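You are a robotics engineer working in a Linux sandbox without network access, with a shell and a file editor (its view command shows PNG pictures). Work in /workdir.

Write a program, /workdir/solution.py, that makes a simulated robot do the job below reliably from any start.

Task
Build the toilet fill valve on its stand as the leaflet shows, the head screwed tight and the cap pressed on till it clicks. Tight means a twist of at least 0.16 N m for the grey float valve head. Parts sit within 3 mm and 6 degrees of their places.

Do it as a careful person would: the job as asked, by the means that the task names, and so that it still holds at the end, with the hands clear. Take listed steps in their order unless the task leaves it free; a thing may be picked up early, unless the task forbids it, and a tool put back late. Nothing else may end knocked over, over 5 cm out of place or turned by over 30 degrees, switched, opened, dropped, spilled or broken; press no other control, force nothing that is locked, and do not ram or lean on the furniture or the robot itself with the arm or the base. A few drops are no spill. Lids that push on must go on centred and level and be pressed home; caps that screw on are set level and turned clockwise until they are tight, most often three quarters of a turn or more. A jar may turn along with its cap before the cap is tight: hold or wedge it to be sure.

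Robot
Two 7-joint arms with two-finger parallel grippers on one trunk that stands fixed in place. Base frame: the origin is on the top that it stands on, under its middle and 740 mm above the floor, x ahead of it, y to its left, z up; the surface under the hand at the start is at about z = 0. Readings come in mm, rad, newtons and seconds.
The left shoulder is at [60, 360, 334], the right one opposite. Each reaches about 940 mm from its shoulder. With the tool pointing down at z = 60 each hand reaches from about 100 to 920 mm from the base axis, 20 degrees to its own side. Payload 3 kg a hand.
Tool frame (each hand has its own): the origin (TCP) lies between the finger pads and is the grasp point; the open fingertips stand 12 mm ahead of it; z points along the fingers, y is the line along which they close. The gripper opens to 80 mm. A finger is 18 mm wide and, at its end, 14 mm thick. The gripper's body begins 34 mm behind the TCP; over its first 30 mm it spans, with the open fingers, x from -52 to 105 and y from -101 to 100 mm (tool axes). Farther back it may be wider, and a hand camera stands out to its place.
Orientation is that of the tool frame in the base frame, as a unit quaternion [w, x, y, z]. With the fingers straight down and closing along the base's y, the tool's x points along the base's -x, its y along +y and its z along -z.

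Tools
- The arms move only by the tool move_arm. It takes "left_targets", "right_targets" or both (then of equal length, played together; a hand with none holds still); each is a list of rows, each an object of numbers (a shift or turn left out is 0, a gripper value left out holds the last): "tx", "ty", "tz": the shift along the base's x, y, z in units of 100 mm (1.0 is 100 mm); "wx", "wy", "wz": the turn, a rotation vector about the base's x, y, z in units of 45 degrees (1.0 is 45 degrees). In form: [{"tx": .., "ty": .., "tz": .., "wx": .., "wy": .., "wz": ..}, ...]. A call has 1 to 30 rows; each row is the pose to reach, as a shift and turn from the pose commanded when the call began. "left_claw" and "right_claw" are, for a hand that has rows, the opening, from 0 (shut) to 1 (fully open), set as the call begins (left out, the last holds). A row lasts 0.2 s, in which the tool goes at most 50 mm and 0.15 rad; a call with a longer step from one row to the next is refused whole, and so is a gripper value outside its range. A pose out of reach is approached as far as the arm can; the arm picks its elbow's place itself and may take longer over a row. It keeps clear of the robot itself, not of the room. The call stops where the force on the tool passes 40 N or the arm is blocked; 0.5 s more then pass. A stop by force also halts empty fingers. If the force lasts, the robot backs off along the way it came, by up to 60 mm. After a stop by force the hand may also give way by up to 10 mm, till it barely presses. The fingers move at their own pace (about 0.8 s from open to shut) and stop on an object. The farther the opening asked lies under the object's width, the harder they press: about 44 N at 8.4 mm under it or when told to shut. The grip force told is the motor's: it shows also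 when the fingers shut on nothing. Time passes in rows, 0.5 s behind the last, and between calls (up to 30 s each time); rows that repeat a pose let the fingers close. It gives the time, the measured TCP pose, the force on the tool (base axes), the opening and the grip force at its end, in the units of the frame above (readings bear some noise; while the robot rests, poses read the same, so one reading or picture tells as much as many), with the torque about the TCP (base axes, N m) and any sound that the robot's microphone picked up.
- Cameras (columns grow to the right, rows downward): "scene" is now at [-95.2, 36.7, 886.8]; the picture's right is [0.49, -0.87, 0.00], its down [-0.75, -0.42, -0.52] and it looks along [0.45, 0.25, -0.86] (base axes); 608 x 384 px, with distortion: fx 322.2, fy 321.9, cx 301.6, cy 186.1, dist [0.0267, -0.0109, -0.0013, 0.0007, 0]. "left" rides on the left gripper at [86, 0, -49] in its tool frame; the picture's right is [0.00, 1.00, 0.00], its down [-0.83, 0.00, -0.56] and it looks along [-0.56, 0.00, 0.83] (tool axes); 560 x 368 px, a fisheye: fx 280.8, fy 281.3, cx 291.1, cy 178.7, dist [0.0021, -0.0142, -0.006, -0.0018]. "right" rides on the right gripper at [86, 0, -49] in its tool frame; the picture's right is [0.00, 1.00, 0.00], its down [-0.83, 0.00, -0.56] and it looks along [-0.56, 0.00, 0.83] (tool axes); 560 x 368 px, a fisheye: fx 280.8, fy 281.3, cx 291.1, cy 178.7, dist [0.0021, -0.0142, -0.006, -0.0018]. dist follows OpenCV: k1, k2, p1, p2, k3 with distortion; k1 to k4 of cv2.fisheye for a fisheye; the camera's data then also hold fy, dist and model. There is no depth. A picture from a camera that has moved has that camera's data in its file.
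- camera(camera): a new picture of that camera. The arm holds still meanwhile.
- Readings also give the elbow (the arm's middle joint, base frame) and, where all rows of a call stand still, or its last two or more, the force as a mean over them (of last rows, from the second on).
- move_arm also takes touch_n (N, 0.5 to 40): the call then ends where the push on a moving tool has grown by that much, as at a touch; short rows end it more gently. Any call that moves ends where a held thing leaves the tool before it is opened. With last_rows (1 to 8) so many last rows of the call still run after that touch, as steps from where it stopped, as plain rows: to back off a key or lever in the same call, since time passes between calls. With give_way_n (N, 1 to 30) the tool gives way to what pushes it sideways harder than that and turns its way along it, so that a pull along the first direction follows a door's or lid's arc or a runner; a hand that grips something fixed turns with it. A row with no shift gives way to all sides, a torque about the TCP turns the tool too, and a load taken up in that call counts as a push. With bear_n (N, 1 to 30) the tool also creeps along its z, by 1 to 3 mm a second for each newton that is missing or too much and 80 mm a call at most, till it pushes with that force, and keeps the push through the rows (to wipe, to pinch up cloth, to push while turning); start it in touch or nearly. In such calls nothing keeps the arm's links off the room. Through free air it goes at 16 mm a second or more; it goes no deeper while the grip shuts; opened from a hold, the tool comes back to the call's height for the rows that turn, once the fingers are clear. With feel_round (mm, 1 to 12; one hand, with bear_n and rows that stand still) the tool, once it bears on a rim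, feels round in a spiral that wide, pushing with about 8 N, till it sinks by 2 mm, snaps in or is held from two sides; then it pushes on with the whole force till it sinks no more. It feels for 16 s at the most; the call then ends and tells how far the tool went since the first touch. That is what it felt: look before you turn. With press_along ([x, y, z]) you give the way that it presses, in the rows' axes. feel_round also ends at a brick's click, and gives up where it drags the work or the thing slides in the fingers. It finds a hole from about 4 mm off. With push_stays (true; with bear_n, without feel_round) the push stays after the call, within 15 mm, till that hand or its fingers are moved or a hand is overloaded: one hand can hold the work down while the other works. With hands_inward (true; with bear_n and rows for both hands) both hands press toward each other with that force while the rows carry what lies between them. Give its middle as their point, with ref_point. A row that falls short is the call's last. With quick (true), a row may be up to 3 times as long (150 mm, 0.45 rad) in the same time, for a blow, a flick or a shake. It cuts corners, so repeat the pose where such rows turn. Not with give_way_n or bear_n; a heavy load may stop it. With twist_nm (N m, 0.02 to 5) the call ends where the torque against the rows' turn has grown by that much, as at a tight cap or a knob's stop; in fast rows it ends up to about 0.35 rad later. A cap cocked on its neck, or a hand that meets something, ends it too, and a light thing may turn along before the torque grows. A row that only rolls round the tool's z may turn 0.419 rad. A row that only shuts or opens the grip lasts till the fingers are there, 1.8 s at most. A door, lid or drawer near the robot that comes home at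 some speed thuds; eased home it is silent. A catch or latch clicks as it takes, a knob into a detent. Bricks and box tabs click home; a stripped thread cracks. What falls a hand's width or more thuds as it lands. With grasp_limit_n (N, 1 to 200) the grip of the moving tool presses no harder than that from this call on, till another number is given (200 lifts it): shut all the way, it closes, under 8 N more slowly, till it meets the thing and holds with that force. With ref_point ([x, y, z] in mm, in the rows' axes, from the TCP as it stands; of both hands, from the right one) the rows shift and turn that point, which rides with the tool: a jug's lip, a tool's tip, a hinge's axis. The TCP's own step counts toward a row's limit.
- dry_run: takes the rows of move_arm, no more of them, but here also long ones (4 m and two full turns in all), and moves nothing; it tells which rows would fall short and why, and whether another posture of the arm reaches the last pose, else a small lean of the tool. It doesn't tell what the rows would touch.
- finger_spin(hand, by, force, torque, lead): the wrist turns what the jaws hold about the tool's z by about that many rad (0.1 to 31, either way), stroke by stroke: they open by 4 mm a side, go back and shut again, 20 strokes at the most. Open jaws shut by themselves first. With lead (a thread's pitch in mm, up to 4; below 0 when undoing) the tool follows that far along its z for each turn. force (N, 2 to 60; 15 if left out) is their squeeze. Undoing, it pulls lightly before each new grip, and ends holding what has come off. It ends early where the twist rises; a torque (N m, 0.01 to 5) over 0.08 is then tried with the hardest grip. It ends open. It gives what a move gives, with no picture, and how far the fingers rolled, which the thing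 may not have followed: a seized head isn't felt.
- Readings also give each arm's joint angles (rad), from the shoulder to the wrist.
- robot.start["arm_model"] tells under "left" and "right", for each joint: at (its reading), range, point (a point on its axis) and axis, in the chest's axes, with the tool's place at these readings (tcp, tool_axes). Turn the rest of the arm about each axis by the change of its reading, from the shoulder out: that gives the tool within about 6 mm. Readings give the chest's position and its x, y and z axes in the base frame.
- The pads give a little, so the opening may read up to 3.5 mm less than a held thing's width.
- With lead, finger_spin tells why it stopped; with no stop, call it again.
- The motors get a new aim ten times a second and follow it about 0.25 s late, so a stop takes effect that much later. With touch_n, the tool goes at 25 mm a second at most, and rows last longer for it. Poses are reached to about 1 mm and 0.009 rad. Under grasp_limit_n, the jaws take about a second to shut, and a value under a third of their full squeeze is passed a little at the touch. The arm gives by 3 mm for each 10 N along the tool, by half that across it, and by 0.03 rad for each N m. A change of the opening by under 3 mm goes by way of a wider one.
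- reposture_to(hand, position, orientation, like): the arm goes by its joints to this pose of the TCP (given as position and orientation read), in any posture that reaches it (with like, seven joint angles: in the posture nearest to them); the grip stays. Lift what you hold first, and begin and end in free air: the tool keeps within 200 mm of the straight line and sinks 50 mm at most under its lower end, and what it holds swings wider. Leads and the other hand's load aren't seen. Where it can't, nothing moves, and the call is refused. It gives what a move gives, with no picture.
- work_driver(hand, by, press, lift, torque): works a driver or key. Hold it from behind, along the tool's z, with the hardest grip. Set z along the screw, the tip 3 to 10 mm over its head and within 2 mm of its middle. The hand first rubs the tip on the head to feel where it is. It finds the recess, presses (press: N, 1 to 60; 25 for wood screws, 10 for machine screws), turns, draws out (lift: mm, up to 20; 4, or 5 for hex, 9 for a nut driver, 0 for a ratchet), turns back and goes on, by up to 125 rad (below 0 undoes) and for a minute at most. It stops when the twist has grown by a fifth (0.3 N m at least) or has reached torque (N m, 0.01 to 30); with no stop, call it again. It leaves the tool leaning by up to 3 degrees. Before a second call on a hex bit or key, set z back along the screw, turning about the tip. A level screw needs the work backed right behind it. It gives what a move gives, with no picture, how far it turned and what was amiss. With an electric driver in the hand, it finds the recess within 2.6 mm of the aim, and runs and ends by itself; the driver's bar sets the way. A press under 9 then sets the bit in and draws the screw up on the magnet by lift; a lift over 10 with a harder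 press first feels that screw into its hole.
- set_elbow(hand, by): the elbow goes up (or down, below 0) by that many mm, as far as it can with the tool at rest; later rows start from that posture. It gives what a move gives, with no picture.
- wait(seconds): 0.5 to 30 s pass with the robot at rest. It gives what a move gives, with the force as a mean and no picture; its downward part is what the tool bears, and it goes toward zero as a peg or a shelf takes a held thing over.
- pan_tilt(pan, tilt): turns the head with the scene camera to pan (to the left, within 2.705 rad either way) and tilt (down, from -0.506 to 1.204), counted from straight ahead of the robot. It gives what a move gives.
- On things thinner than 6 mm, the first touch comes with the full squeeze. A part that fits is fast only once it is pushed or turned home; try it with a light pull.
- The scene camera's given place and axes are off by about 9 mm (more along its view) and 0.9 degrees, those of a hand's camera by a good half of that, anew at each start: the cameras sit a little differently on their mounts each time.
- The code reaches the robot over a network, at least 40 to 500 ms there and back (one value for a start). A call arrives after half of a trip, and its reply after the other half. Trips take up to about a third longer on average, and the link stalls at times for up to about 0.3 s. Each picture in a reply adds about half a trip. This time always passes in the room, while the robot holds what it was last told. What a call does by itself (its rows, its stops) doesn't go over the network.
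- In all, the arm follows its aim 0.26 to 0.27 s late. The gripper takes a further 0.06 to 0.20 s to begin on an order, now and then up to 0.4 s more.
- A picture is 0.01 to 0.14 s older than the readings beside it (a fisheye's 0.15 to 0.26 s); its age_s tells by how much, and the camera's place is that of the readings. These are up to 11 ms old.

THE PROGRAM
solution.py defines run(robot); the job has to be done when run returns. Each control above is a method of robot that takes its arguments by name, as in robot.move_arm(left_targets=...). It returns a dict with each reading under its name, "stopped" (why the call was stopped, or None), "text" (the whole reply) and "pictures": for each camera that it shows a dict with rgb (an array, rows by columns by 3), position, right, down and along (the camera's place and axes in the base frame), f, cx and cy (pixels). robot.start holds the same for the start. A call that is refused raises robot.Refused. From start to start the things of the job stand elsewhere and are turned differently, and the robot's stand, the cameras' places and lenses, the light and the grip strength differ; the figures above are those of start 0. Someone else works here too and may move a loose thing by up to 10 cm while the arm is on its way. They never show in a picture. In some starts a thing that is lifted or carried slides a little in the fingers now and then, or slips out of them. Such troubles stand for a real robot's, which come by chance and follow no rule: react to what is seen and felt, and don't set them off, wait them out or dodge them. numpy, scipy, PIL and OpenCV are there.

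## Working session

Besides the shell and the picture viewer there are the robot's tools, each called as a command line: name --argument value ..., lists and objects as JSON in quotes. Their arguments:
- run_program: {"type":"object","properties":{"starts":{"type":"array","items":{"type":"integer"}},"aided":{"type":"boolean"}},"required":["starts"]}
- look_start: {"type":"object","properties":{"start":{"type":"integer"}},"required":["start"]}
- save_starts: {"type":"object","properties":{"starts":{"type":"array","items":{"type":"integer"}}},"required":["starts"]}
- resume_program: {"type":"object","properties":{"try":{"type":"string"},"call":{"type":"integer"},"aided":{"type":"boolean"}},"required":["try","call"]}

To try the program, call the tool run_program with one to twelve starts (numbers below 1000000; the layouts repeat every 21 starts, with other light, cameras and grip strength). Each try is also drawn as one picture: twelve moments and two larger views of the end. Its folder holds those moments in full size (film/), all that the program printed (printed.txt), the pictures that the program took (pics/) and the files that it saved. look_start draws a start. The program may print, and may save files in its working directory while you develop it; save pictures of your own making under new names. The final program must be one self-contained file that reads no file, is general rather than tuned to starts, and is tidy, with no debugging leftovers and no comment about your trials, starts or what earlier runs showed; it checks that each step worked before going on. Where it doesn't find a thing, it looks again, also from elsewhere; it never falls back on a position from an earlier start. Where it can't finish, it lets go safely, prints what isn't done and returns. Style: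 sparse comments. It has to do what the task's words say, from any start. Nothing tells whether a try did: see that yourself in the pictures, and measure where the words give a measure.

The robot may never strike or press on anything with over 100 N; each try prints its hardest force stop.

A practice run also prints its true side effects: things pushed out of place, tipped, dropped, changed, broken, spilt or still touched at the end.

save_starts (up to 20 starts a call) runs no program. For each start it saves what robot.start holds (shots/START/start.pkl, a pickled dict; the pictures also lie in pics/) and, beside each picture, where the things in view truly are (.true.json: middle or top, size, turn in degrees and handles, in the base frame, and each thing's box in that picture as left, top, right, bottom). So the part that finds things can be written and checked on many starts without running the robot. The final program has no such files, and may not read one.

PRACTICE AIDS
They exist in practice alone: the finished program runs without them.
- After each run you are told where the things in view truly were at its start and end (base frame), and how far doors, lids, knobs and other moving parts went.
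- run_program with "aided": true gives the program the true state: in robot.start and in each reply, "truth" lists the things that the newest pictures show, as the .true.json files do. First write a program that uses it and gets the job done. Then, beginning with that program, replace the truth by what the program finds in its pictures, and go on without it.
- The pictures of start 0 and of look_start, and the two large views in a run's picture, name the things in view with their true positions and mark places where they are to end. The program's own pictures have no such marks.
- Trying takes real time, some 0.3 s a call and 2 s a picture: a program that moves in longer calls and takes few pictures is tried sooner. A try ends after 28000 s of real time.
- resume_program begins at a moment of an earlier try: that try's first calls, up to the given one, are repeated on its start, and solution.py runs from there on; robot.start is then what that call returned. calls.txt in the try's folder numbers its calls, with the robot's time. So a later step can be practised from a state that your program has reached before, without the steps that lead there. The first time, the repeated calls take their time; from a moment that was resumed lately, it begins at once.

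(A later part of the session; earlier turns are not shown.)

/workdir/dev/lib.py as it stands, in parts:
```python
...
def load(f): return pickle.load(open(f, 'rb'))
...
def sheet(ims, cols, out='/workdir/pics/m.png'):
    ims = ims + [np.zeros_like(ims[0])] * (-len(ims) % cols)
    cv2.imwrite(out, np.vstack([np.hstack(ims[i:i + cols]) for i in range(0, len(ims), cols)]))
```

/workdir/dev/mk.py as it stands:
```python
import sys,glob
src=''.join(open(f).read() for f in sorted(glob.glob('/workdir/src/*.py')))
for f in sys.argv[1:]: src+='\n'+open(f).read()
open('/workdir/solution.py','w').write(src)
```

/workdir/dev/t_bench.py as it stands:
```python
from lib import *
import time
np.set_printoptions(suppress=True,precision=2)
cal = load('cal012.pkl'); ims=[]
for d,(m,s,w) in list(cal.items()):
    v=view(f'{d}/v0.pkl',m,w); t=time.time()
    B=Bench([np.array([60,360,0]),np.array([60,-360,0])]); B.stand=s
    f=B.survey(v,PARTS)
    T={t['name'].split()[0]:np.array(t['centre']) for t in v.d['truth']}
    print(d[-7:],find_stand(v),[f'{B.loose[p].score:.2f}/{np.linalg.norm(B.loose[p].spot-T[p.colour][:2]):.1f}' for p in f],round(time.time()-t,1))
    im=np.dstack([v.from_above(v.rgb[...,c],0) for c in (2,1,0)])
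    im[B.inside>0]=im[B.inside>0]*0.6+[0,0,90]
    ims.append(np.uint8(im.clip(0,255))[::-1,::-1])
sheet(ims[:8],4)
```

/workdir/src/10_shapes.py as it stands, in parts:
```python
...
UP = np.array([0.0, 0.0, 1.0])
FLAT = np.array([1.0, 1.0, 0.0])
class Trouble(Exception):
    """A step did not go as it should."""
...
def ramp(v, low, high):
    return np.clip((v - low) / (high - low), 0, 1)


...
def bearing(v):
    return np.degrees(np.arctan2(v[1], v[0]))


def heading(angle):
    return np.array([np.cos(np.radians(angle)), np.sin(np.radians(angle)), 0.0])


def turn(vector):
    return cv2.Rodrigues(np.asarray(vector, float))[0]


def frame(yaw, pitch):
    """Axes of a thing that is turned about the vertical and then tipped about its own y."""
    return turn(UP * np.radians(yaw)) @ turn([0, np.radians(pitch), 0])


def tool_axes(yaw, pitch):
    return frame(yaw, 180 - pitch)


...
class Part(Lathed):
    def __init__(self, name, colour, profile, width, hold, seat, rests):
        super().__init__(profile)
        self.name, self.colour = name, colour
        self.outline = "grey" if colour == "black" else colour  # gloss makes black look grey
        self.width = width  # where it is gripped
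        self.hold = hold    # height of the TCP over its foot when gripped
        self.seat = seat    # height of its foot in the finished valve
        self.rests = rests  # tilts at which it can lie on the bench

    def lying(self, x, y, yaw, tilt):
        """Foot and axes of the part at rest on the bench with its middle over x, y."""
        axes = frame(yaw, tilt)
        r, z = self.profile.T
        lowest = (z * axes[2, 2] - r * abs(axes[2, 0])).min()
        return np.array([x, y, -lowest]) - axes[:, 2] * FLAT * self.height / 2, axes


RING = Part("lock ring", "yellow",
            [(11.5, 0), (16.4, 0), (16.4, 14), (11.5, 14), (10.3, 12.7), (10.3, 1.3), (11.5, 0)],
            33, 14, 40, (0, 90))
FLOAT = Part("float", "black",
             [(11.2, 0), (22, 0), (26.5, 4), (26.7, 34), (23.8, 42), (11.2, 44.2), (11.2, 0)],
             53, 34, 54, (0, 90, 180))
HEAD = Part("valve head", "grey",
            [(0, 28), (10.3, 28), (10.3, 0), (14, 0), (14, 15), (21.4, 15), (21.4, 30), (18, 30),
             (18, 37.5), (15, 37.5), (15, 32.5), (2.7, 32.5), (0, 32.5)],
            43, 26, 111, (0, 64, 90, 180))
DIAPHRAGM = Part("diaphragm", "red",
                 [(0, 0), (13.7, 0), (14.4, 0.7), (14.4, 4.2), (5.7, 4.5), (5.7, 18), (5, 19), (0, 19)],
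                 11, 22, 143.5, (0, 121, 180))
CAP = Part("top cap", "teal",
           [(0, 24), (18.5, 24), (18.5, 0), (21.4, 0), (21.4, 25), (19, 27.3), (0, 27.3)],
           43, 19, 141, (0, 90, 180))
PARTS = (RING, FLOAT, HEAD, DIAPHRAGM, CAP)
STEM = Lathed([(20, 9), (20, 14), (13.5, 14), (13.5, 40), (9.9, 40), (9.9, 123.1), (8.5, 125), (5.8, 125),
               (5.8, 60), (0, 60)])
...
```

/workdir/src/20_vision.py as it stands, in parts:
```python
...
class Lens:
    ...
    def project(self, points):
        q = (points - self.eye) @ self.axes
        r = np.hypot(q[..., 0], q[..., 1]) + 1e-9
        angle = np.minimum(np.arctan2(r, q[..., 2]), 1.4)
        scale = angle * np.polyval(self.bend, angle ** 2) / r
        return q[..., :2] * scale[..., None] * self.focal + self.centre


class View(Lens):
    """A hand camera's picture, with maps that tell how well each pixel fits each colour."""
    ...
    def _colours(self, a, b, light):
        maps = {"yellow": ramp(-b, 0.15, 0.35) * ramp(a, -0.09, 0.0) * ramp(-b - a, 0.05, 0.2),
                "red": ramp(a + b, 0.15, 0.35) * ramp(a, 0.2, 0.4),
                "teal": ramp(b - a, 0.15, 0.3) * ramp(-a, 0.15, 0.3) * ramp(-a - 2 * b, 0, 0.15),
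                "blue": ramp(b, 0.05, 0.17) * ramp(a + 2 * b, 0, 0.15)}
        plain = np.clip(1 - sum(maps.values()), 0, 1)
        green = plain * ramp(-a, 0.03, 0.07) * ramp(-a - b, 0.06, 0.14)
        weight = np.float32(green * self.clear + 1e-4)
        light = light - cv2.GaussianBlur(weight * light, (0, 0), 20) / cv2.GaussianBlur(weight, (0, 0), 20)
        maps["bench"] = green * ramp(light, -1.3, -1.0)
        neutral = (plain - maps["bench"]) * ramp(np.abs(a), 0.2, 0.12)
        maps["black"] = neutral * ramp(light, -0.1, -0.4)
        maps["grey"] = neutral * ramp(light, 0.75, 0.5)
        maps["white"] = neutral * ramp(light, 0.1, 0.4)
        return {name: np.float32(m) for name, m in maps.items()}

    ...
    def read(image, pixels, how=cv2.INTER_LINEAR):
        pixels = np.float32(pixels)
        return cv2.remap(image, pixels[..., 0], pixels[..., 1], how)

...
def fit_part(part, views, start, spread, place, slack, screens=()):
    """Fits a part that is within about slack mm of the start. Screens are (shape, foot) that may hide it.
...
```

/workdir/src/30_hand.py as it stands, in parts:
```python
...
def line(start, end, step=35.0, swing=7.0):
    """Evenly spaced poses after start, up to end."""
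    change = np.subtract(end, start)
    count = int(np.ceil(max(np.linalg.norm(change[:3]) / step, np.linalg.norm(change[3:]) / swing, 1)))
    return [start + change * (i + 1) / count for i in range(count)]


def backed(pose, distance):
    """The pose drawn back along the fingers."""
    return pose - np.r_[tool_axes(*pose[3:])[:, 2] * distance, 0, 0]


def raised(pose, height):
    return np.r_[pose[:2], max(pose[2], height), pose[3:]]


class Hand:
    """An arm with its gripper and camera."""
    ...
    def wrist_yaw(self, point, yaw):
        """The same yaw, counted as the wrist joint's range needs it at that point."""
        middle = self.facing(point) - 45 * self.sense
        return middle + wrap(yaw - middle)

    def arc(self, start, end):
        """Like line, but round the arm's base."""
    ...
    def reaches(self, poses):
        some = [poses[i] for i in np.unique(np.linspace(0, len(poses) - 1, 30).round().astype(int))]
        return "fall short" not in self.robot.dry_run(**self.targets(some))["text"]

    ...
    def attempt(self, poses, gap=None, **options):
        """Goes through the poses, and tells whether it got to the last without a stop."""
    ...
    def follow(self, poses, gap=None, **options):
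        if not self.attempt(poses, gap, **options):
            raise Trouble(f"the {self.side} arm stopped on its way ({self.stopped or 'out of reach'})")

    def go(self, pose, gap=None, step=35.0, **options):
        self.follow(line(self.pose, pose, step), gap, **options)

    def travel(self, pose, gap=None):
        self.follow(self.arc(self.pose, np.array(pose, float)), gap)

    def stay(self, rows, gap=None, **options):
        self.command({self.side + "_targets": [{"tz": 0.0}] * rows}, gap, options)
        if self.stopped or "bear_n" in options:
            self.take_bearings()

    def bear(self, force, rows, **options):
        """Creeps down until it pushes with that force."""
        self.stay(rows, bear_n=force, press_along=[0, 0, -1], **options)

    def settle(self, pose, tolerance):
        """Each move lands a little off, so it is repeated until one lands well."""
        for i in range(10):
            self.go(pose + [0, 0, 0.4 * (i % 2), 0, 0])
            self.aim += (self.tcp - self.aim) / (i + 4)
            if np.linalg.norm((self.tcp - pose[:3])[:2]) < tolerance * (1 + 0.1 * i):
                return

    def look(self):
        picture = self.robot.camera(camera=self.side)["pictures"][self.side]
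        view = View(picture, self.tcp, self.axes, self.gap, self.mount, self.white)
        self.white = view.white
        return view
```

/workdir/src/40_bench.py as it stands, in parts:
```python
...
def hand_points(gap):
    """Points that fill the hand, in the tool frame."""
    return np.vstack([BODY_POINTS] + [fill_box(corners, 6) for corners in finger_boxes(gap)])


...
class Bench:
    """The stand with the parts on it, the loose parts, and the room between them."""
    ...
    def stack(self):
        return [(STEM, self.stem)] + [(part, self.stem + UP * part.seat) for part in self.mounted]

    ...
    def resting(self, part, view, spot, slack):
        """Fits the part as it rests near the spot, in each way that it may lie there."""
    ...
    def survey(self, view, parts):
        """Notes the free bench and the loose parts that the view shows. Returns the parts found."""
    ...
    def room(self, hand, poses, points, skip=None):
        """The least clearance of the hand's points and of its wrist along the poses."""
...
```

View /workdir/pics/m.png

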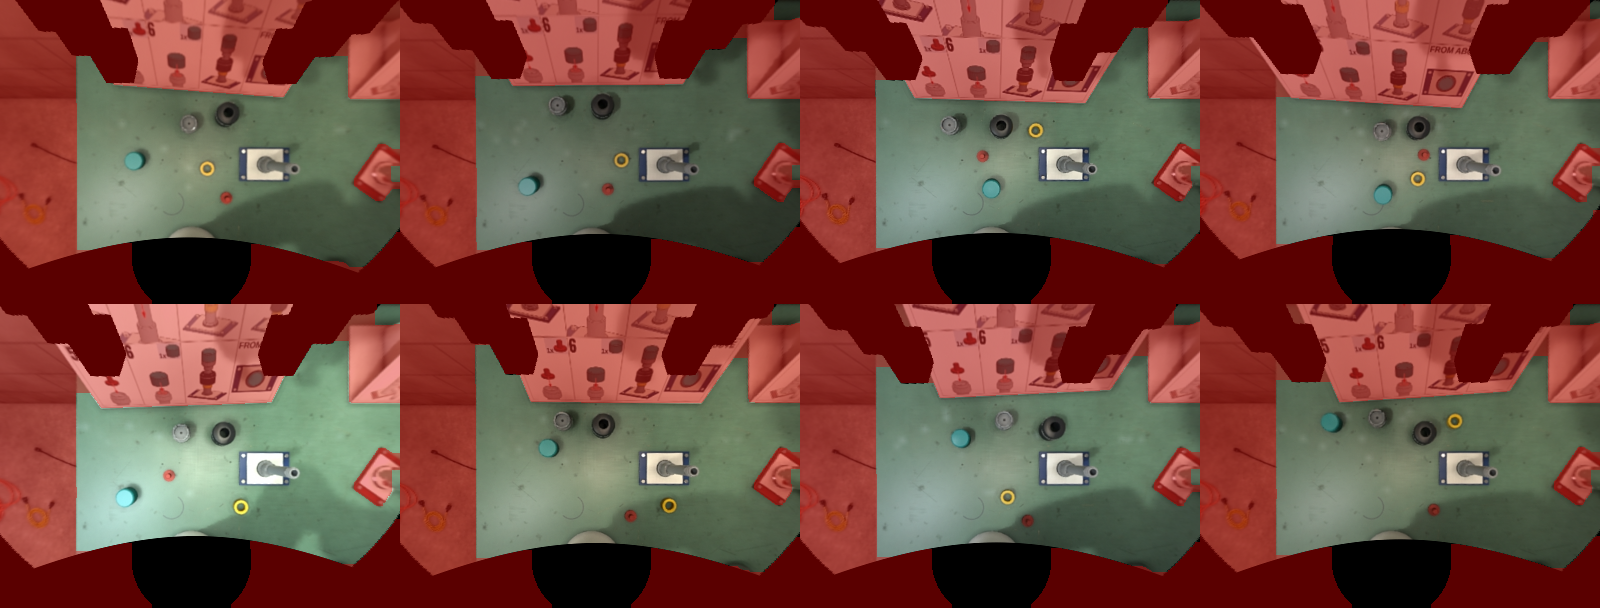

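```bash
cd /workdir; python3 - <<'E'
s=open('src/10_shapes.py').read()
s=s.replace("def __init__(self, name, colour, profile, width, hold, seat, rests):","def __init__(self, name, colour, profile, width, tips, waist, rim, seat, rests):")
a=s.index("        self.width = width"); b=s.index("    def lying")
s=s[:a]+'''        self.width = width  # where it is gripped
        self.tips = tips    # height of the fingertips over its foot when it is gripped upright
        self.waist = waist  # height of the TCP over its foot when it is gripped otherwise
        self.rim = rim      # height of the edge that its foot has to pass on the way to its seat
        self.seat = seat    # height of its foot in the finished valve
        self.rests = rests  # tilts at which it can lie on the bench

'''+s[b:]
s=s.replace("33, 14, 40, (0, 90))","width=33, tips=2, waist=7, rim=125, seat=40, rests=(0, 90))")
s=s.replace("53, 34, 54, (0, 90, 180))","width=53, tips=22, waist=24, rim=125, seat=54, rests=(0, 90, 180))")
s=s.replace("43, 26, 111, (0, 64, 90, 180))","width=43, tips=14, waist=22, rim=125, seat=111, rests=(0, 64, 90, 180))")
s=s.replace("11, 22, 143.5, (0, 121, 180))","width=11, tips=7.5, waist=2, rim=148.5, seat=143.5, rests=(0, 121, 180))")
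s=s.replace("43, 19, 141, (0, 90, 180))","width=43, tips=7, waist=14, rim=148.5, seat=141, rests=(0, 90, 180))")
open('src/10_shapes.py','w').write(s)
E
cat > src/50_job.py <<'E'


# ---------------------------------------------------------------- the job

LOOKOUTS = ((370, 350, 320, 0, -25), (340, 130, 330, -30, -25), (330, 560, 330, 40, -25), (330, 330, 280, -5, -42))
RIGHT_REST = (380, -250, 380, 0, 0)
PITCHES = (0, -8, -16, -24, -32, -40, -47, -53, -58, 12, 24)
TIGHT = 0.3  # N m, a good margin over what is asked


class Hold:
    """How a part sits in the fingers: the TCP in the part's axes, and the pitch that puts it upright."""

    def __init__(self, part, ahead, above, lean):
        self.part, self.values = part, np.array([ahead, above, lean], float)

    def pose(self, foot, yaw):
        ahead, above, lean = self.values
        return np.r_[foot + heading(yaw) * ahead + UP * above, yaw, lean]

    def place(self, hand, values=None):
        ahead, above, lean = self.values if values is None else values
        axes = hand.axes @ tool_axes(0, lean).T
        return hand.tcp - axes @ [ahead, 0, above], axes


class Job:
    def __init__(self, robot):
        self.left, self.right = Hand(robot, "left"), Hand(robot, "right")
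        self.bench = Bench([self.left.base, self.right.base])
        self.done = []

    @property
    def safe_height(self):
        return self.bench.top + 60

    # ---- looking

    def find_stand(self):
        hand = self.left
        for lookout in LOOKOUTS:
            hand.travel(lookout, gap=80)
            view = hand.look()
            self.bench.stand = find_stand(view)
            if self.bench.stand is not None and self.calibrate(hand, [view]):
                return
        raise Trouble("the stand was not found")

    def calibrate(self, hand, views):
        """Looks at the stand from all round to learn how the hand's camera sits."""
        bench = self.bench
        for swing, pitch, height in ((98, 0, 75), (18, -25, 125), (-72, 0, 75), (8, 0, 35)):
            yaw = hand.facing(bench.stem) + swing * hand.sense
            hand.travel([*bench.stand[:2], bench.top + height, yaw, pitch])
            views.append(hand.look())
        hand.go(raised(hand.pose, self.safe_height))
        mount, stand, fit = calibrate(views, hand.mount, bench.stand, bench.mounted)
        log('calibrate', mount - hand.mount, stand, fit)  #DBG
        if fit > 0.4:
            hand.mount, hand.calibrated = mount, True
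            if hand is self.left:
                bench.stand = stand
        return hand.calibrated

    def locate(self, part):
        waiting = [p for p in PARTS if p not in self.bench.mounted]
        for lookout in LOOKOUTS:
            self.left.travel(lookout, gap=80)
            found = self.bench.survey(self.left.look(), waiting)
            log('survey', *[(p.name, self.bench.loose[p].spot.round(1).tolist(), self.bench.loose[p].tilt, round(float(self.bench.loose[p].score), 2)) for p in found])  #DBG
            if part in found:
                return
        raise Trouble(f"the {part.name} was not found")

    def inspect(self, part):
        """How far the part on the stand is from its seat: shift, tilt and the score of the fit."""
        hand, bench = self.left, self.bench
        seat = bench.stem + UP * part.seat
        height = max(bench.top, part.seat + part.height + 6) + 30
        hand.go(raised(hand.pose, height), gap=80)
        views = []
        for swing in sorted((45, -45), key=lambda s: abs(hand.facing(seat) + s - hand.pose[3])):
            hand.go(np.r_[seat[:2], height, hand.facing(seat) + swing, 0])
            views.append(hand.look())
        hand.go(raised(hand.pose, self.safe_height))

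        def place(x):
            return seat + x[:3], turn(np.radians([x[3], x[4], 0]))

        screens = [(shape, foot) for shape, foot in bench.stack() if shape is not part]
        x, fit = fit_part(part, views, np.zeros(5), [2, 2, 5, 8, 8], place, 5, screens)
        fill = np.mean([view.fill(part, *place(x)) for view in views])
        log('inspect', part.name, x, fit, fill)  #DBG
        return x[:3], np.hypot(*x[3:]), fit

    # ---- picking

    def grasps(self, hand, part, place):
        """Poses at which the hand could take the part, with how it would then sit; the easiest first."""
        facing, reach = hand.facing(place.spot), np.linalg.norm(place.spot - hand.base[:2])
        ways = []
        for swing in range(-180, 180, 15):
            yaw = hand.wrist_yaw(place.spot, facing + swing)
            if abs(yaw - facing + 45 * hand.sense) > 150:
                continue
            for pitch in PITCHES:
                if reach - 200 * np.sin(np.radians(pitch)) * np.cos(np.radians(yaw - facing)) < 235:
                    continue
                drop = 12 * np.cos(np.radians(pitch)) + 9 * abs(np.sin(np.radians(pitch)))
                lowest = -(BODY_POINTS @ tool_axes(yaw, pitch)[2]).min()
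                above = max(part.tips + drop, lowest + 2)
                pose = np.r_[place.foot + UP * above, yaw, pitch]
                ways.append((abs(pitch) / 8 + abs(yaw - facing) / 60, pose, Hold(part, 0, above, pitch)))
        return [way[1:] for way in sorted(ways, key=lambda way: way[0])]

    def way_in(self, hand, pose):
        """The poses from the safe height down to this one, the last stretch along the fingers."""
        reach = np.linalg.norm(pose[:2] - hand.base[:2])
        corner = backed(pose, np.clip(290 - reach, 50, 130) if pose[4] else 50)
        gate = raised(corner, self.safe_height)
        return [gate] + line(gate, corner, 25) + line(corner, backed(pose, 45), 25), line(backed(pose, 45), pose, 15)

    def plan_pick(self, hand, part):
        bench, place = self.bench, self.bench.loose[part]
        ways, hopeless = self.grasps(hand, part, place), set()
        for play, margin in ((16, 7), (10, 2.5)):
            points = hand_points(part.width + play)
            for i, (pose, hold) in enumerate(ways):
                if i in hopeless:
                    continue
                descent, last = self.way_in(hand, pose)
                if bench.room(hand, descent + last, points, part) < margin:
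                    continue
                route = hand.arc(hand.pose, descent[0])
                if bench.room(hand, route, points) > 5 and hand.reaches(route + descent + last):
                    return route, descent, pose, hold, part.width + play
                hopeless.add(i)
        return None

    def pick(self, hand, part):
        """Takes the part and lifts it. Returns how it is held, or None if it is no longer where it was seen."""
        bench = self.bench
        plan = self.plan_pick(hand, part)
        if plan is None:
            raise Trouble(f"the {part.name} is out of reach")
        route, descent, pose, hold, gap = plan
        log('plan', pose, hold.values, gap)  #DBG
        hand.follow(route + descent[1:], gap=gap)
        place = bench.loose[part]
        near = bench.resting(part, hand.look(), place.spot, 5)
        log('near', near.spot, near.score)  #DBG
        if near.score < 0.12 or np.linalg.norm(near.spot - place.spot) > 7:
            hand.follow(descent[-2::-1])
            return None
        pose = pose + np.r_[near.foot - place.foot, 0, 0]
        hand.go(backed(pose, 25))
        if not hand.attempt(line(hand.pose, pose, 5), touch_n=4):
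            hand.follow(line(hand.pose, descent[-1]) + descent[-2::-1])
            return None
        view = hand.look()
        at = bench.resting(part, view, near.spot, 2)  #DBG
        log('at', at.spot, at.score, hand.tcp)  #DBG
        hand.stay(1, gap=0, grasp_limit_n=200)
        hand.stay(2)
        hold.values[:2] = ((hand.tcp - near.foot) @ frame(pose[3], 0))[::2]
        log('grip', hand.gap, hand.force, hold.values)  #DBG
        self.in_hand(hand, hold)
        if abs(hand.gap - part.width) > 4:
            hand.stay(4, gap=gap)
            hand.follow(line(hand.pose, descent[-1]) + descent[-2::-1])
            return None
        del bench.loose[part]
        hand.follow([hand.pose + [0, 0, 6, 0, 0]] + line(pose + [0, 0, 6, 0, 0], descent[-1]) + descent[-2::-1])
        return hold

    def in_hand(self, hand, hold):
        view = hand.look()
        x, fit = fit_part(hold.part, [view], hold.values, [3, 3, 6], lambda x: hold.place(hand, x), 3)
        log('in hand', x - hold.values, fit, view.fill(hold.part, *hold.place(hand, x)), hand.gap)  #DBG
        return x

    # ---- fitting

    def carry(self, hold):
        """Brings the part over the stem."""
        hand, bench, part = self.left, self.bench, hold.part
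        facing = hand.facing(bench.stem)
        points = hand_points(part.width)
        for swing in (15, 45, -15, -45, 75, -75, 100, -105, -135, -165):
            over = hold.pose(bench.stem + UP * (bench.top + 10), facing + swing)
            gate = raised(over, self.safe_height)
            route = hand.arc(hand.pose, gate)
            seat = hold.pose(bench.stem + UP * part.seat, facing + swing)
            if bench.room(hand, route, points) > 5 and hand.reaches(route + line(gate, raised(seat, STEM.height - 28))):
                hand.follow(route + line(gate, over))
                return
        raise Trouble(f"the {part.name} cannot be brought over the stem")

    def height_of(self, hold):
        return hold.place(self.left)[0][2]

    def enter(self, hold):
        """Lowers the part past the rim that guides it."""
        hand, part = self.left, hold.part
        hand.settle(hold.pose(self.bench.stem + UP * (part.rim + 2.5), hand.pose[3]), 0.35)
        log('settled', hold.place(hand)[0] - self.bench.stem)  #DBG
        hand.bear(3, 3)
        log('borne', hold.place(hand)[0] - self.bench.stem, hand.force, hand.text)  #DBG
        if self.height_of(hold) > part.rim - 2.5:
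            hand.bear(10, 5, feel_round=3)
            log('felt', hold.place(hand)[0] - self.bench.stem, hand.force, hand.text)  #DBG
        if self.height_of(hold) > part.rim - 2.5:
            raise Trouble(f"the {part.name} does not go on")

    def let_go(self, part):
        hand = self.left
        hand.stay(4, gap=part.width + 14)

    def slide_down(self, hold):
        hand = self.left
        low = np.r_[hand.pose[:2], STEM.height - 28, hand.pose[3:]]
        ok = hand.attempt(line(hand.pose, low, 5), touch_n=8)
        log('slid', ok, hold.place(hand)[0] - self.bench.stem, hand.force)  #DBG

    def screw(self):
        hand, stem = self.left, self.bench.stem
        start = hand.facing(stem) + 80
        height = hand.tcp[2]
        for _ in range(12):
            hand.stay(1, gap=HEAD.width + 14)
            hand.go(np.r_[stem[:2], height, start, 0])
            hand.settle(hand.pose, 0.5)
            hand.stay(1, gap=0, grasp_limit_n=200)
            turned = hand.attempt(line(hand.pose, hand.pose - [0, 0, 0, 160, 0], swing=10), bear_n=3, twist_nm=0.1)
            height = hand.tcp[2]
            log('stroke', hand.pose, hand.force, hand.torque, hand.gap, hand.stopped)  #DBG
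            if not turned:
                break
        for _ in range(25):
            hand.stay(5)
            log('twist', hand.pose, hand.force, hand.torque)  #DBG
            if hand.torque[2] > TIGHT:
                return
            hand.go(hand.pose - [0, 0, 0, np.clip((TIGHT - hand.torque[2]) * 25, 2, 6), 0])
        raise Trouble("the valve head does not come tight")

    def press(self, hold):
        hand = self.left
        hand.bear(20, 10)
        log('pressed', hold.place(hand)[0] - self.bench.stem, hand.force, hand.text)  #DBG

    def fit(self, part):
        hold = None
        for _ in range(4):
            self.locate(part)
            hold = self.pick(self.left, part)
            if hold:
                break
        self.carry(hold)
        self.in_hand(self.left, hold)
        self.enter(hold)
        if part in (RING, FLOAT):
            self.slide_down(hold)
        elif part is HEAD:
            self.screw()
        elif part is CAP:
            self.press(hold)
        self.let_go(part)
        self.bench.mounted.append(part)
        self.inspect(part)

    def build(self):
        self.right.travel(RIGHT_REST)
        self.find_stand()
        for part in PARTS:
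            self.fit(part)
        self.left.travel(LOOKOUTS[0])


def run(robot):
    Job(robot).build()
E
cat > dev/dbg.py <<'E'
import pickle, time
np.set_printoptions(suppress=True, precision=2, linewidth=200)
_state = {'n': 0, 't': 0, 'truth': None}
def log(*a):
    print(f"[{_state['t']:.0f}s p{_state['n']}]", *[round(float(x), 2) if isinstance(x, (float, np.floating)) else (' / '.join(l for l in x.split('\n') if not l.startswith(('left_', 'right_', 'time', 'chest', 'head'))) if isinstance(x, str) else x) for x in a])
_note = Hand.note
def _note2(self, reply):
    _state['t'] = reply['time']; _note(self, reply)
    for l in reply['text'].split('\n'):
        if 'heard' in l: log('SOUND', l)
Hand.note = _note2
def _look(self):
    r = self.robot.camera(camera=self.side); picture = r['pictures'][self.side]
    _state['n'] += 1
    view = View(picture, self.tcp, self.axes, self.gap, self.mount, self.white); self.white = view.white
    pickle.dump({'pic': picture, 'p': self.tcp, 'R': self.axes, 'gap': self.gap, 'mount': self.mount, 'white': self.white, 'truth': r.get('truth')}, open(f"p{_state['n']}.pkl", 'wb'))
    return view
Hand.look = _look
E
python3 dev/mk.py dev/dbg.py
```

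```text
(no output)
```

run_program --starts '[0]' --aided true

```text
start 0: the program crashed; ended at 308 s after 158 calls; force stops 2, the hardest at 40 N; side effects: fv seal is still touched; picture: runs/014_start0/film.png
truly, at the start (base frame, mm): yellow lock ring middle [370.0, 202.0, 7.0], turned -88.0 degrees; black float middle [386.0, 328.0, 22.0], turned -78.0 degrees; red diaphragm middle [232.0, 364.0, 10.0], turned -82.0 degrees; grey float valve head middle [405.0, 415.0, 19.0], turned -89.0 degrees; teal top cap middle [396.0, 496.0, 14.0], turned -81.0 degrees; fill valve leaflet middle [558.0, 307.0, 133.0], turned -89.0 degrees; mixer lever middle [249.0, -137.0, 128.0], turned -35.0 degrees; chrome dome middle [268.0, -110.0, 100.0], turned -35.0 degrees; mixer leaflet middle [547.0, -240.0, 133.0], turned -90.0 degrees
truly, at the end (base frame, mm): yellow lock ring middle [288.0, 180.0, 47.0], turned -78.0 degrees; black float middle [289.0, 180.0, 76.0], turned -96.0 degrees; red diaphragm middle [232.0, 365.0, 10.0], turned -82.0 degrees; grey float valve head middle [288.0, 180.0, 130.0], turned -119.0 degrees; teal top cap middle [396.0, 496.0, 14.0], turned -81.0 degrees; mixer lever middle [249.0, -137.0, 128.0], turned -35.0 degrees; fill valve leaflet middle [558.0, 307.0, 133.0], turned -89.0 degrees; chrome dome middle [268.0, -110.0, 100.0], turned -35.0 degrees; mixer leaflet middle [547.0, -240.0, 133.0], turned -90.0 degrees; new cartridge middle [357.0, -246.0, 33.0], turned -35.0 degrees; scrap tray middle [318.0, -365.0, 13.0], turned -90.0 degrees
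.11  0.16 -0.01] 42.4 None
[215s p24] stroke [ 288.1   179.9   137.4  -118.41   -0.08] [-1.2  1.2  3.5] [ 0.01  0.03 -0.03] 42.6 None
[229s p24] stroke [ 288.4   180.5   136.8  -118.41    0.1 ] [-0.6  1.4  4.1] [ 0.02 -0.02  0.01] 42.6 None
[245s p24] stroke [ 288.1   180.4   136.1  -117.99    0.  ] [1.9 2.8 2.8] [-0.02  0.02 -0.04] 43.0 None
[260s p24] stroke [287.8  180.3  135.7  -57.49   0.1 ] [ 0.7 -0.9  0.3] [ 0.05 -0.01 -0.14] 43.1 stopped in row 12 (left hand): the torque grew by the amount asked; the commanded pose is now the measured one
[262s p24] twist [287.8  180.3  135.7  -57.49   0.1 ] [0.6 0.7 0.2] [-0.01  0.01 -0.09]
[265s p24] twist [287.8  180.3  135.7  -63.49   0.1 ] [ 0.2 -0.3  0.4] [-0.02  0.02  0.13]
[268s p24] twist [287.8  180.3  135.7  -67.74   0.1 ] [-0.2 -0.1  0. ] [0.   0.   0.18]
[271s p24] twist [287.8  180.3  135.7  -70.74   0.1 ] [-0.7 -0.6 -0.3] [-0.02  0.01  0.3 ]
[274s p24] twist [287.8  180.3  135.7  -72.74   0.1 ] [ 0.   0.3 -0.4] [ 0.01 -0.01  0.22]
[277s p24] twist [287.8  180.3  135.7  -74.74   0.1 ] [-0.6  0.3 -0.5] [ 0.01 -0.02  0.31]
[288s p26] inspect valve head [ 0.39 -0.3   0.08 -0.64 -0.43] 0.57 0.63
[291s p27] survey ('diaphragm', [233.1, 364.7], 0, 0.82) ('top cap', [395.7, 496.6], 0, 0.69)
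[291s p27] plan [233.08 364.7   22.12   1.56 -24.  ] [  0.    22.12 -24.  ] 27
[298s p28] near [231.92 364.47] 0.74
[302s p29] at [232.05 364.31] 0.69 [233.1 364.7  24.8]
[306s p29] grip 10.3 [ 0.6 -0.8  1. ] [  1.28  24.9  -24.  ]
[306s p30] in hand [ 0.46 -1.27 -0.67] 0.77 1.0 10.3
Traceback (most recent call last):
  File "solution.py", line 954, in run
    Job(robot).build()
    ~~~~~~~~~~~~~~~~^^
  File "solution.py", line 949, in build
    self.fit(part)
    ~~~~~~~~^^^^^^
  File "solution.py", line 929, in fit
    hold = self.pick(self.left, part)
  File "solution.py", line 846, in pick
    hand.follow([hand.pose + [0, 0, 6, 0, 0]] + line(pose + [0, 0, 6, 0, 0], descent[-1]) + descent[-2::-1])
    ~~~~~~~~~~~^^^^^^^^^^^^^^^^^^^^^^^^^^^^^^^^^^^^^^^^^^^^^^^^^^^^^^^^^^^^^^^^^^^^^^^^^^^^^^^^^^^^^^^^^^^^^
  File "solution.py", line 518, in follow
    raise Trouble(f"the {self.side} arm stopped on its way ({self.stopped or 'out of reach'})")
<run_path>.Trouble: the left arm stopped on its way (out of reach)
```

```bash
cd /workdir; cut -c1-420 runs/014_start0/printed.txt | head -42; tail -12 runs/014_start0/calls.txt | cut -c1-250
```

```text
[26s p5] calibrate [-1.95  4.82 -2.58  0.16 -0.29 -0.16] [287.92 179.95  -0.13] 0.79
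[29s p6] survey ('lock ring', [369.6, 201.9], 0, 0.61) ('float', [386.0, 327.6], 0, 0.45) ('diaphragm', [232.5, 365.0], 0, 0.84) ('top cap', [395.5, 496.2], 0, 0.74) ('valve head', [404.6, 414.9], 0, 0.48)
[29s p6] plan [369.65 201.85  15.14 -27.05  -8.  ] [ 0.   15.14 -8.  ] 49
[35s p7] near [370.32 201.95] 0.56
[39s p8] at [370.43 201.73] 0.59 [370.7 202.5  15. ]
[43s p8] grip 32.5 [-0.9  0.1  0.2] [-0.09 15.1  -8.  ]
[43s p9] in hand [ 0.42 -0.7   0.43] 0.73 1.0 32.5
[48s p10] in hand [ 0.36 -0.59  0.02] 0.87 1.0 32.5
[53s p10] settled [  0.27  -0.22 127.9 ]
[54s p10] borne [ -0.13   0.58 124.6 ] [-0.1  0.1  0.1] left joints allow a turn about the tool's z of: [4.014, -1.745]
[60s p10] felt [ 0.31 -0.09 76.8 ] [-0.5 -1.  -1.5] left joints allow a turn about the tool's z of: [1.222, -1.745] / stops so far: 1, the hardest at 40 N / stopped in row 5 (left hand): the force on the tool passed its limit at 40 N (the readings are from after the stop); the commanded pose is now the measured one
[61s p10] slid True [ 0.31  0.21 81.8 ] [0.4 0.1 0.3]
[73s p12] inspect lock ring [-0.21  0.41  0.08  0.16  0.57] 0.77 0.8
[76s p13] survey ('float', [386.5, 327.4], 0, 0.4) ('diaphragm', [232.9, 364.8], 0, 0.81) ('top cap', [396.1, 495.9], 0, 0.75) ('valve head', [405.3, 414.8], 0, 0.55)
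[76s p13] plan [386.52 327.4   34.    -5.7    0.  ] [ 0. 34.  0.] 69
[81s p14] near [385.68 327.61] 0.27
[85s p15] at [385.54 327.42] 0.12 [385.7 326.9  33.7]
[89s p15] grip 52.9 [ 0.2  0.4 -0.6] [ 0.08 33.8   0.  ]
[89s p16] in hand [ 0.8  -0.72 -0.62] 0.41 0.07 52.9
[96s p17] in hand [ 0.79 -0.68 -0.5 ] 0.48 0.24 52.9
[101s p17] settled [ -0.03   0.53 128.3 ]
[103s p17] borne [  0.09   0.39 125.  ] [-0.8  0.7  0.8] left joints allow a turn about the tool's z of: [2.094, -1.396] / stops so far: 1, the hardest at 40 N
[111s p17] felt [ 0.03  1.   57.  ] [-1.5  2.4  5.2] left joints allow a turn about the tool's z of: [1.222, -1.396] / the left tool went since the first touch: [-0.3, 1.1, 0.0] / stops so far: 2, the hardest at 40 N / stopped in row 5 (left hand): the force on the tool passed its limit at 40 N (the readings are from after the stop); the commanded pose is now the measured one
[112s p17] slid True [-0.13  1.18 63.2 ] [-0.7 -1.  -0.9]
[124s p19] inspect float [ 0.44  0.69  0.17 -0.25  0.19] 0.51 0.43
[127s p20] survey ('diaphragm', [233.0, 365.0], 0, 0.83) ('top cap', [396.2, 496.2], 0, 0.75) ('valve head', [405.2, 415.2], 0, 0.5)
[127s p20] plan [405.2  415.16  26.     9.08   0.  ] [ 0. 26.  0.] 59
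[132s p21] near [404.24 415.04] 0.29
[136s p22] at [404.04 415.49] 0.28 [403.6 415.5  25.5]
[140s p22] grip 42.4 [ 0.1  0.1 -0.8] [-0.46 25.7   0.  ]
[140s p23] in hand [ 0.57 -0.55  0.43] 0.49 0.58 42.4
[147s p24] in hand [ 0.67 -0.64  0.21] 0.51 0.64 42.4
[153s p24] settled [  0.26  -0.2  127.6 ]
[155s p24] borne [  0.46  -0.6  124.  ] [ 0.1 -0.2 -1.1] left joints allow a turn about the tool's z of: [2.443, -1.396] / stops so far: 2, the hardest at 40 N
[160s p24] felt [ -0.34  -0.   117.  ] [-0.8 -0.1  0.2] left joints allow a turn about the tool's z of: [2.269, -1.396] / the left tool went since the first touch: [0.0, 0.0, 0.0] / stops so far: 2, the hardest at 40 N / stopped in row 5 (left hand): it sank and bears again, or is held from two sides; the commanded pose is now the measured one
[172s p24] stroke [ 287.7   179.8   141.4  -118.66   -0.26] [-0.3 -0.5  0.2] [ 0.    0.04 -0.03] 42.7 None
[186s p24] stroke [ 287.9   179.8   139.9  -118.31    0.04] [-1.   1.7  4.2] [0.01 0.04 0.02] 42.6 None
[200s p24] stroke [ 287.9   179.9   138.   -118.25    0.2 ] [-0.5  0.4  3. ] [-0.11  0.16 -0.01] 42.4 None
[215s p24] stroke [ 288.1   179.9   137.4  -118.41   -0.08] [-1.2  1.2  3.5] [ 0.01  0.03 -0.03] 42.6 None
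[229s p24] stroke [ 288.4   180.5   136.8  -118.41    0.1 ] [-0.6  1.4  4.1] [ 0.02 -0.02  0.01] 42.6 None
[245s p24] stroke [ 288.1   180.4   136.1  -117.99    0.  ] [1.9 2.8 2.8] [-0.02  0.02 -0.04] 43.0 None
[260s p24] stroke [287.8  180.3  135.7  -57.49   0.1 ] [ 0.7 -0.9  0.3] [ 0.05 -0.01 -0.14] 43.1 stopped in row 12 (left hand): the torque grew by the amount asked; the commanded pose is now the measured one
147 290.6 s move_arm
148 291.0 s camera
149 292.2 s dry_run
150 298.2 s move_arm
151 298.6 s camera
152 300.0 s move_arm
153 301.9 s move_arm
154 302.4 s camera
155 304.2 s move_arm
156 305.6 s move_arm
157 306.0 s camera
158 307.5 s move_arm
```

```bash
cd /workdir; cat > dev/crop.py <<'E'
from lib import *
# usage: crop.py size cols map  file...
size,cols,mp=int(sys.argv[1]),int(sys.argv[2]),sys.argv[3]
ims=[]
for f in sys.argv[4:]:
    d=load(f); v=View(d['pic'],d['p'],d['R'],d['gap'],d['mount'],d['white'])
    im=v.rgb[::-1,::-1,::-1]
    out=[np.uint8(np.clip(im,0,255))]
    if mp=='m':
        cs={'yellow':(0,255,255),'red':(0,0,255),'teal':(255,255,0),'blue':(255,0,0),'bench':(0,110,0),'black':(160,0,160),'grey':(90,90,90),'white':(120,160,200)}
        out.append(np.uint8(np.clip(sum(v.maps[k][...,None]*np.array(c) for k,c in cs.items())*(0.35+0.65*v.clear[...,None]),0,255))[::-1,::-1])
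    for o in out:
        o=cv2.resize(o,(size,size*368//560),interpolation=cv2.INTER_AREA); cv2.putText(o,'/'.join(f.split('/')[-2:])[:-4],(2,12),0,0.42,(0,255,255),1); ims.append(o)
sheet(ims,cols)
E
cd dev; python3 crop.py 400 4 m ../runs/014_start0/p{14,15,17,18,21,24}.pkl; grep -n "" ../runs/014_start0/calls.txt | sed -n 140,148p
```

```text
140:140 279.2 s move_arm
141:141 280.6 s move_arm
142:142 281.9 s move_arm
143:143 282.3 s camera
144:144 286.2 s move_arm
145:145 286.7 s camera
146:146 288.1 s move_arm
147:147 290.6 s move_arm
148:148 291.0 s camera
```

View /workdir/pics/m.png

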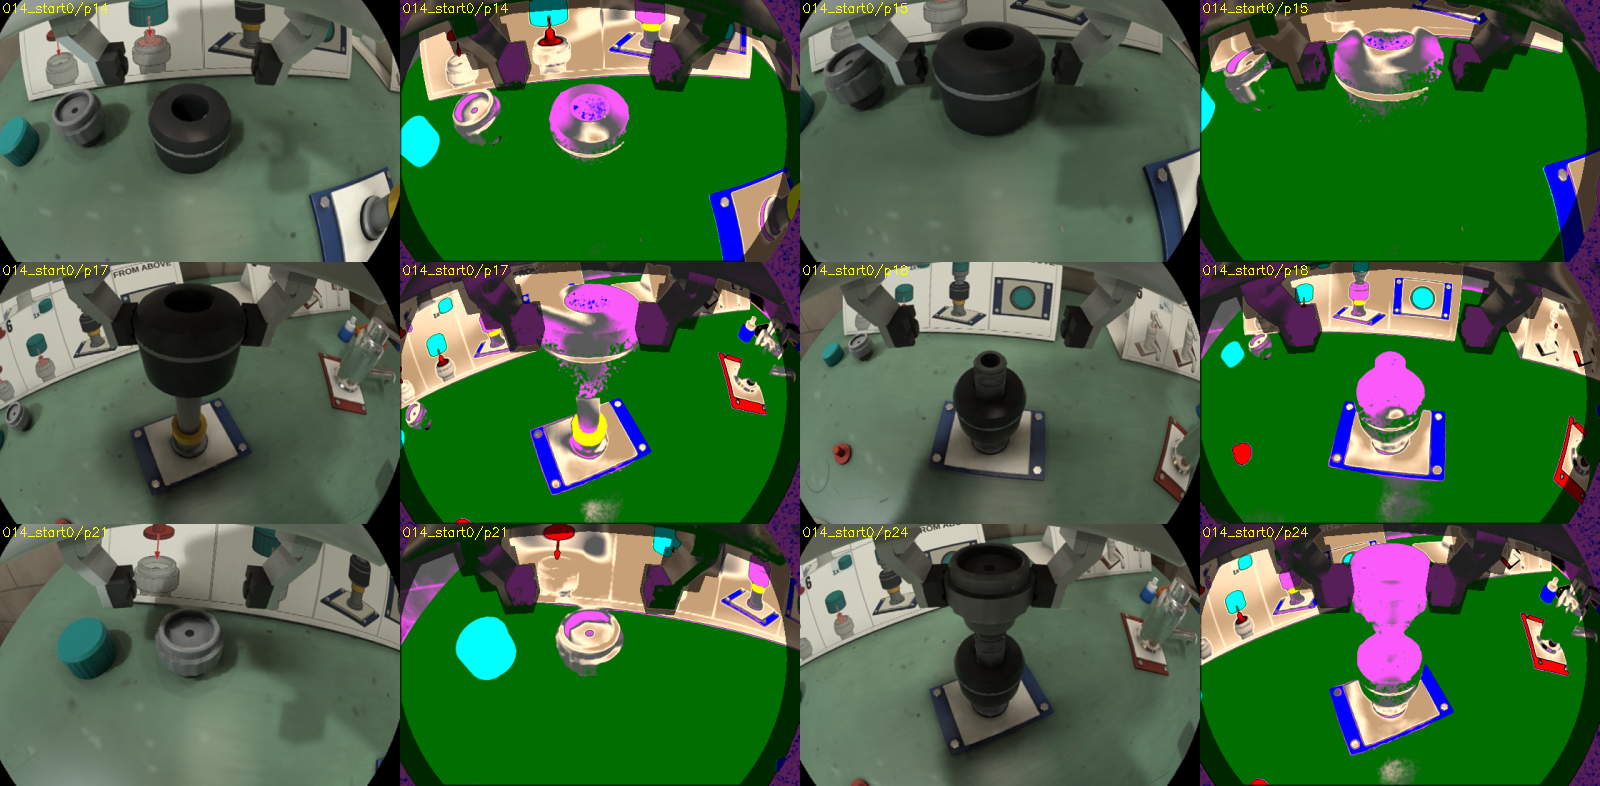

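```bash
cd /workdir/dev; cat > t_tint.py <<'E'
from lib import *
np.set_printoptions(suppress=True,precision=2)
import os
cal = load('cal012.pkl')
items=[(f'../runs/014_start0/p{n}.pkl',None,None) for n in (14,15)]+[(f'{d}/black.pkl',m,w) for d,(m,s,w) in cal.items() if os.path.exists(f'{d}/black.pkl') and '11' not in d[-3:]]
for f,m,w in items:
    d=load(f); m=d.get('mount',m); w=d.get('white',w)
    v=View(d['pic'],d['p'],d['R'],d.get('gap',80),m,w)
    c=[np.array(t['centre'])*FLAT for t in d['truth'] if 'black' in t['name']][0]
    logs=np.log(cv2.GaussianBlur(v.rgb,(0,0),1.5)+6); t=logs[...,::2]-logs[...,1:2]-w; L=logs.mean(2)
    az=bearing(v.eye-c); a=np.array([heading(az+k) for k in range(-60,61,10)])
    def stat(P):
        px=v.project(c+P)[None]; return np.r_[np.median(v.read(np.float32(t),px)[0],0),np.median(v.read(np.float32(L),px)[0])-np.median(L[v.maps['bench']*v.clear>.5])]
    print(f[-18:],'side',stat(a*26.5+UP*15),'top',stat(a*17+UP*43),'bench',stat(a*30),stat(a*40),stat(a*70),np.exp(np.median(L)).round())
E
python3 t_tint.py
```

```text
014_start0/p14.pkl side [-0.15 -0.07 -1.09] top [ 0.03  0.   -0.69] bench [-0.16 -0.13 -0.14] [-0.15 -0.13  0.04] [-0.14 -0.13  0.1 ] 103.0
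014_start0/p15.pkl side [-0.14 -0.07 -1.12] top [ 0.03 -0.02 -1.1 ] bench [-0.18 -0.14 -0.19] [-0.18 -0.14  0.05] [-0.16 -0.13  0.08] 90.0
2_start1/black.pkl side [-0.13 -0.09 -1.13] top [ 0.04  0.01 -0.66] bench [-0.14 -0.13 -0.15] [-0.15 -0.14  0.01] [-0.14 -0.13  0.04] 95.0
_start13/black.pkl side [-0.13 -0.06 -1.18] top [ 0.04 -0.   -0.65] bench [-0.15 -0.13 -0.09] [-0.15 -0.14  0.06] [-0.14 -0.14  0.03] 94.0
_start15/black.pkl side [-0.13 -0.08 -1.07] top [ 0.05  0.   -0.68] bench [-0.14 -0.13 -0.16] [-0.14 -0.14  0.08] [-0.12 -0.13  0.03] 86.0
2_start2/black.pkl side [-0.15 -0.08 -1.22] top [ 0.05 -0.01 -0.72] bench [-0.15 -0.14 -0.15] [-0.15 -0.14  0.03] [-0.14 -0.15 -0.02] 90.0
2_start5/black.pkl side [-0.12 -0.06 -1.16] top [ 0.05  0.   -0.74] bench [-0.14 -0.13 -0.14] [-0.14 -0.13  0.03] [-0.13 -0.13 -0.01] 129.0
```

```bash
cd /workdir; python3 - <<'E'
s=open('src/20_vision.py').read()
a=s.index('        green = plain *'); b=s.index('        maps["black"]')
s=s[:a]+'''        maps["bench"] = plain * ramp(-a, 0.03, 0.07) * ramp(-a - b, 0.06, 0.14)
        light = light - np.average(light, weights=maps["bench"] * self.clear + 1e-4)
        lit = maps["bench"] * ramp(light, -0.95, -0.7)
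        weight = np.float32(lit * self.clear + 1e-4)
        light = light - cv2.GaussianBlur(weight * light, (0, 0), 25) / cv2.GaussianBlur(weight, (0, 0), 25)
        neutral = (plain - lit) * ramp(np.abs(a), 0.26, 0.18)
'''+s[b:]
open('src/20_vision.py','w').write(s)
E
cd dev; python3 crop.py 400 4 m ../runs/014_start0/p{14,15,17,18,21,24}.pkl; cp ../pics/m.png ../pics/m2.png; python3 t_bench.py
cat > resume.py <<'E'
def resumed(robot, mount, stand, mounted):
    robot.start['arm_model'] = {'left': {'point': [[60, 360, 0]]}, 'right': {'point': [[60, -360, 0]]}}
    robot.start['pictures'] = {k: robot.camera(camera=k)['pictures'][k] for k in ('left', 'right')}
    job = Job(robot)
    job.left.mount += mount; job.left.calibrated = True
    job.bench.stand = np.array(stand); job.bench.mounted = list(mounted)
    return job
E
cat > x_seal.py <<'E'
PITCHES = (-32,)
def run(robot):
    job = resumed(robot, [-1.95,4.82,-2.58,0.16,-0.29,-0.16], [287.92,179.95,-0.13], PARTS[:3])
    a = job.left; S = job.bench.stem
    job.locate(DIAPHRAGM); hold = job.pick(a, DIAPHRAGM); job.carry(hold); job.in_hand(a, hold)
    yaw = a.pose[3]
    for ang in (0, 90, 180, 270):
      for e in (0, 0.6, 1.2, 2.0):
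        if e == 0 and ang: continue
        off = heading(yaw + ang) * e
        a.go(hold.pose(S + off + UP * 152, yaw))
        a.attempt(line(a.pose, hold.pose(S + off + UP * 140, yaw), 1.5), touch_n=6)
        f = (hold.place(a)[0] - S) @ frame(yaw, 0)
        log(ang, e, f, a.force)
        if f[2] > 146 and e == 2.0:
            a.bear(10, 5, feel_round=3); log('   felt', (hold.place(a)[0] - S) @ frame(yaw, 0), a.force, a.text)
        a.go(np.r_[a.pose[:2], a.pose[2] + 8, a.pose[3:]])
      job.in_hand(a, hold)
    a.go(hold.pose(S + UP * 152, yaw))
    a.attempt(line(a.pose, hold.pose(S + UP * 140, yaw), 1.5), touch_n=6)
    job.let_go(DIAPHRAGM); job.bench.mounted.append(DIAPHRAGM); job.inspect(DIAPHRAGM)
E
cd ..; python3 dev/mk.py dev/dbg.py dev/resume.py dev/x_seal.py
```

```text
_start1 [287.5 180.    0. ] ['0.57/1.4', '0.50/1.8', '0.80/0.9', '0.74/2.2', '0.32/3.2'] 3.9
start11 [287.5 180.    0. ] ['0.46/1.8', '0.54/1.8', '0.82/0.8', '0.75/1.8', '0.43/1.5'] 3.9
start13 [287.5 180.    0. ] ['0.48/0.2', '0.40/0.6', '0.83/0.7', '0.82/0.6', '0.51/0.3'] 4.2
start15 [287.5 180.    0. ] ['0.53/0.4', '0.53/0.6', '0.82/0.1', '0.82/0.8', '0.34/0.8'] 3.5
start18 [287.5 180.    0. ] ['0.73/0.6', '0.48/1.2', '0.84/1.4', '0.75/2.4', '0.46/1.5'] 3.6
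_start2 [287.5 180.    0. ] ['0.75/0.3', '0.45/1.3', '0.76/1.1', '0.73/1.2', '0.33/0.7'] 3.6
_start3 [287.5 180.    0. ] ['0.60/0.7', '0.62/0.9', '0.80/0.9', '0.63/0.9', '0.44/1.8'] 3.9
start30 [287.5 180.    0. ] ['0.56/0.6', '0.57/1.2', '0.85/1.7', '0.74/1.0', '0.50/1.8'] 3.8
start37 [287.5 180.    0. ] ['0.61/0.9', '0.65/0.9', '0.83/1.3', '0.81/1.1', '0.29/1.9'] 3.7
_start4 [287.5 180.    0. ] ['0.65/0.4', '0.55/0.4', '0.86/0.0', '0.78/1.0', '0.41/0.6'] 3.6
_start5 [287.5 180.    0. ] ['0.67/0.8', '0.68/0.9', '0.86/0.5', '0.78/0.5', '0.37/1.2'] 4.0
_start7 [287.5 180.    0. ] ['0.61/0.6', '0.71/1.1', '0.85/1.2', '0.84/1.3', '0.31/2.6'] 4.1
```

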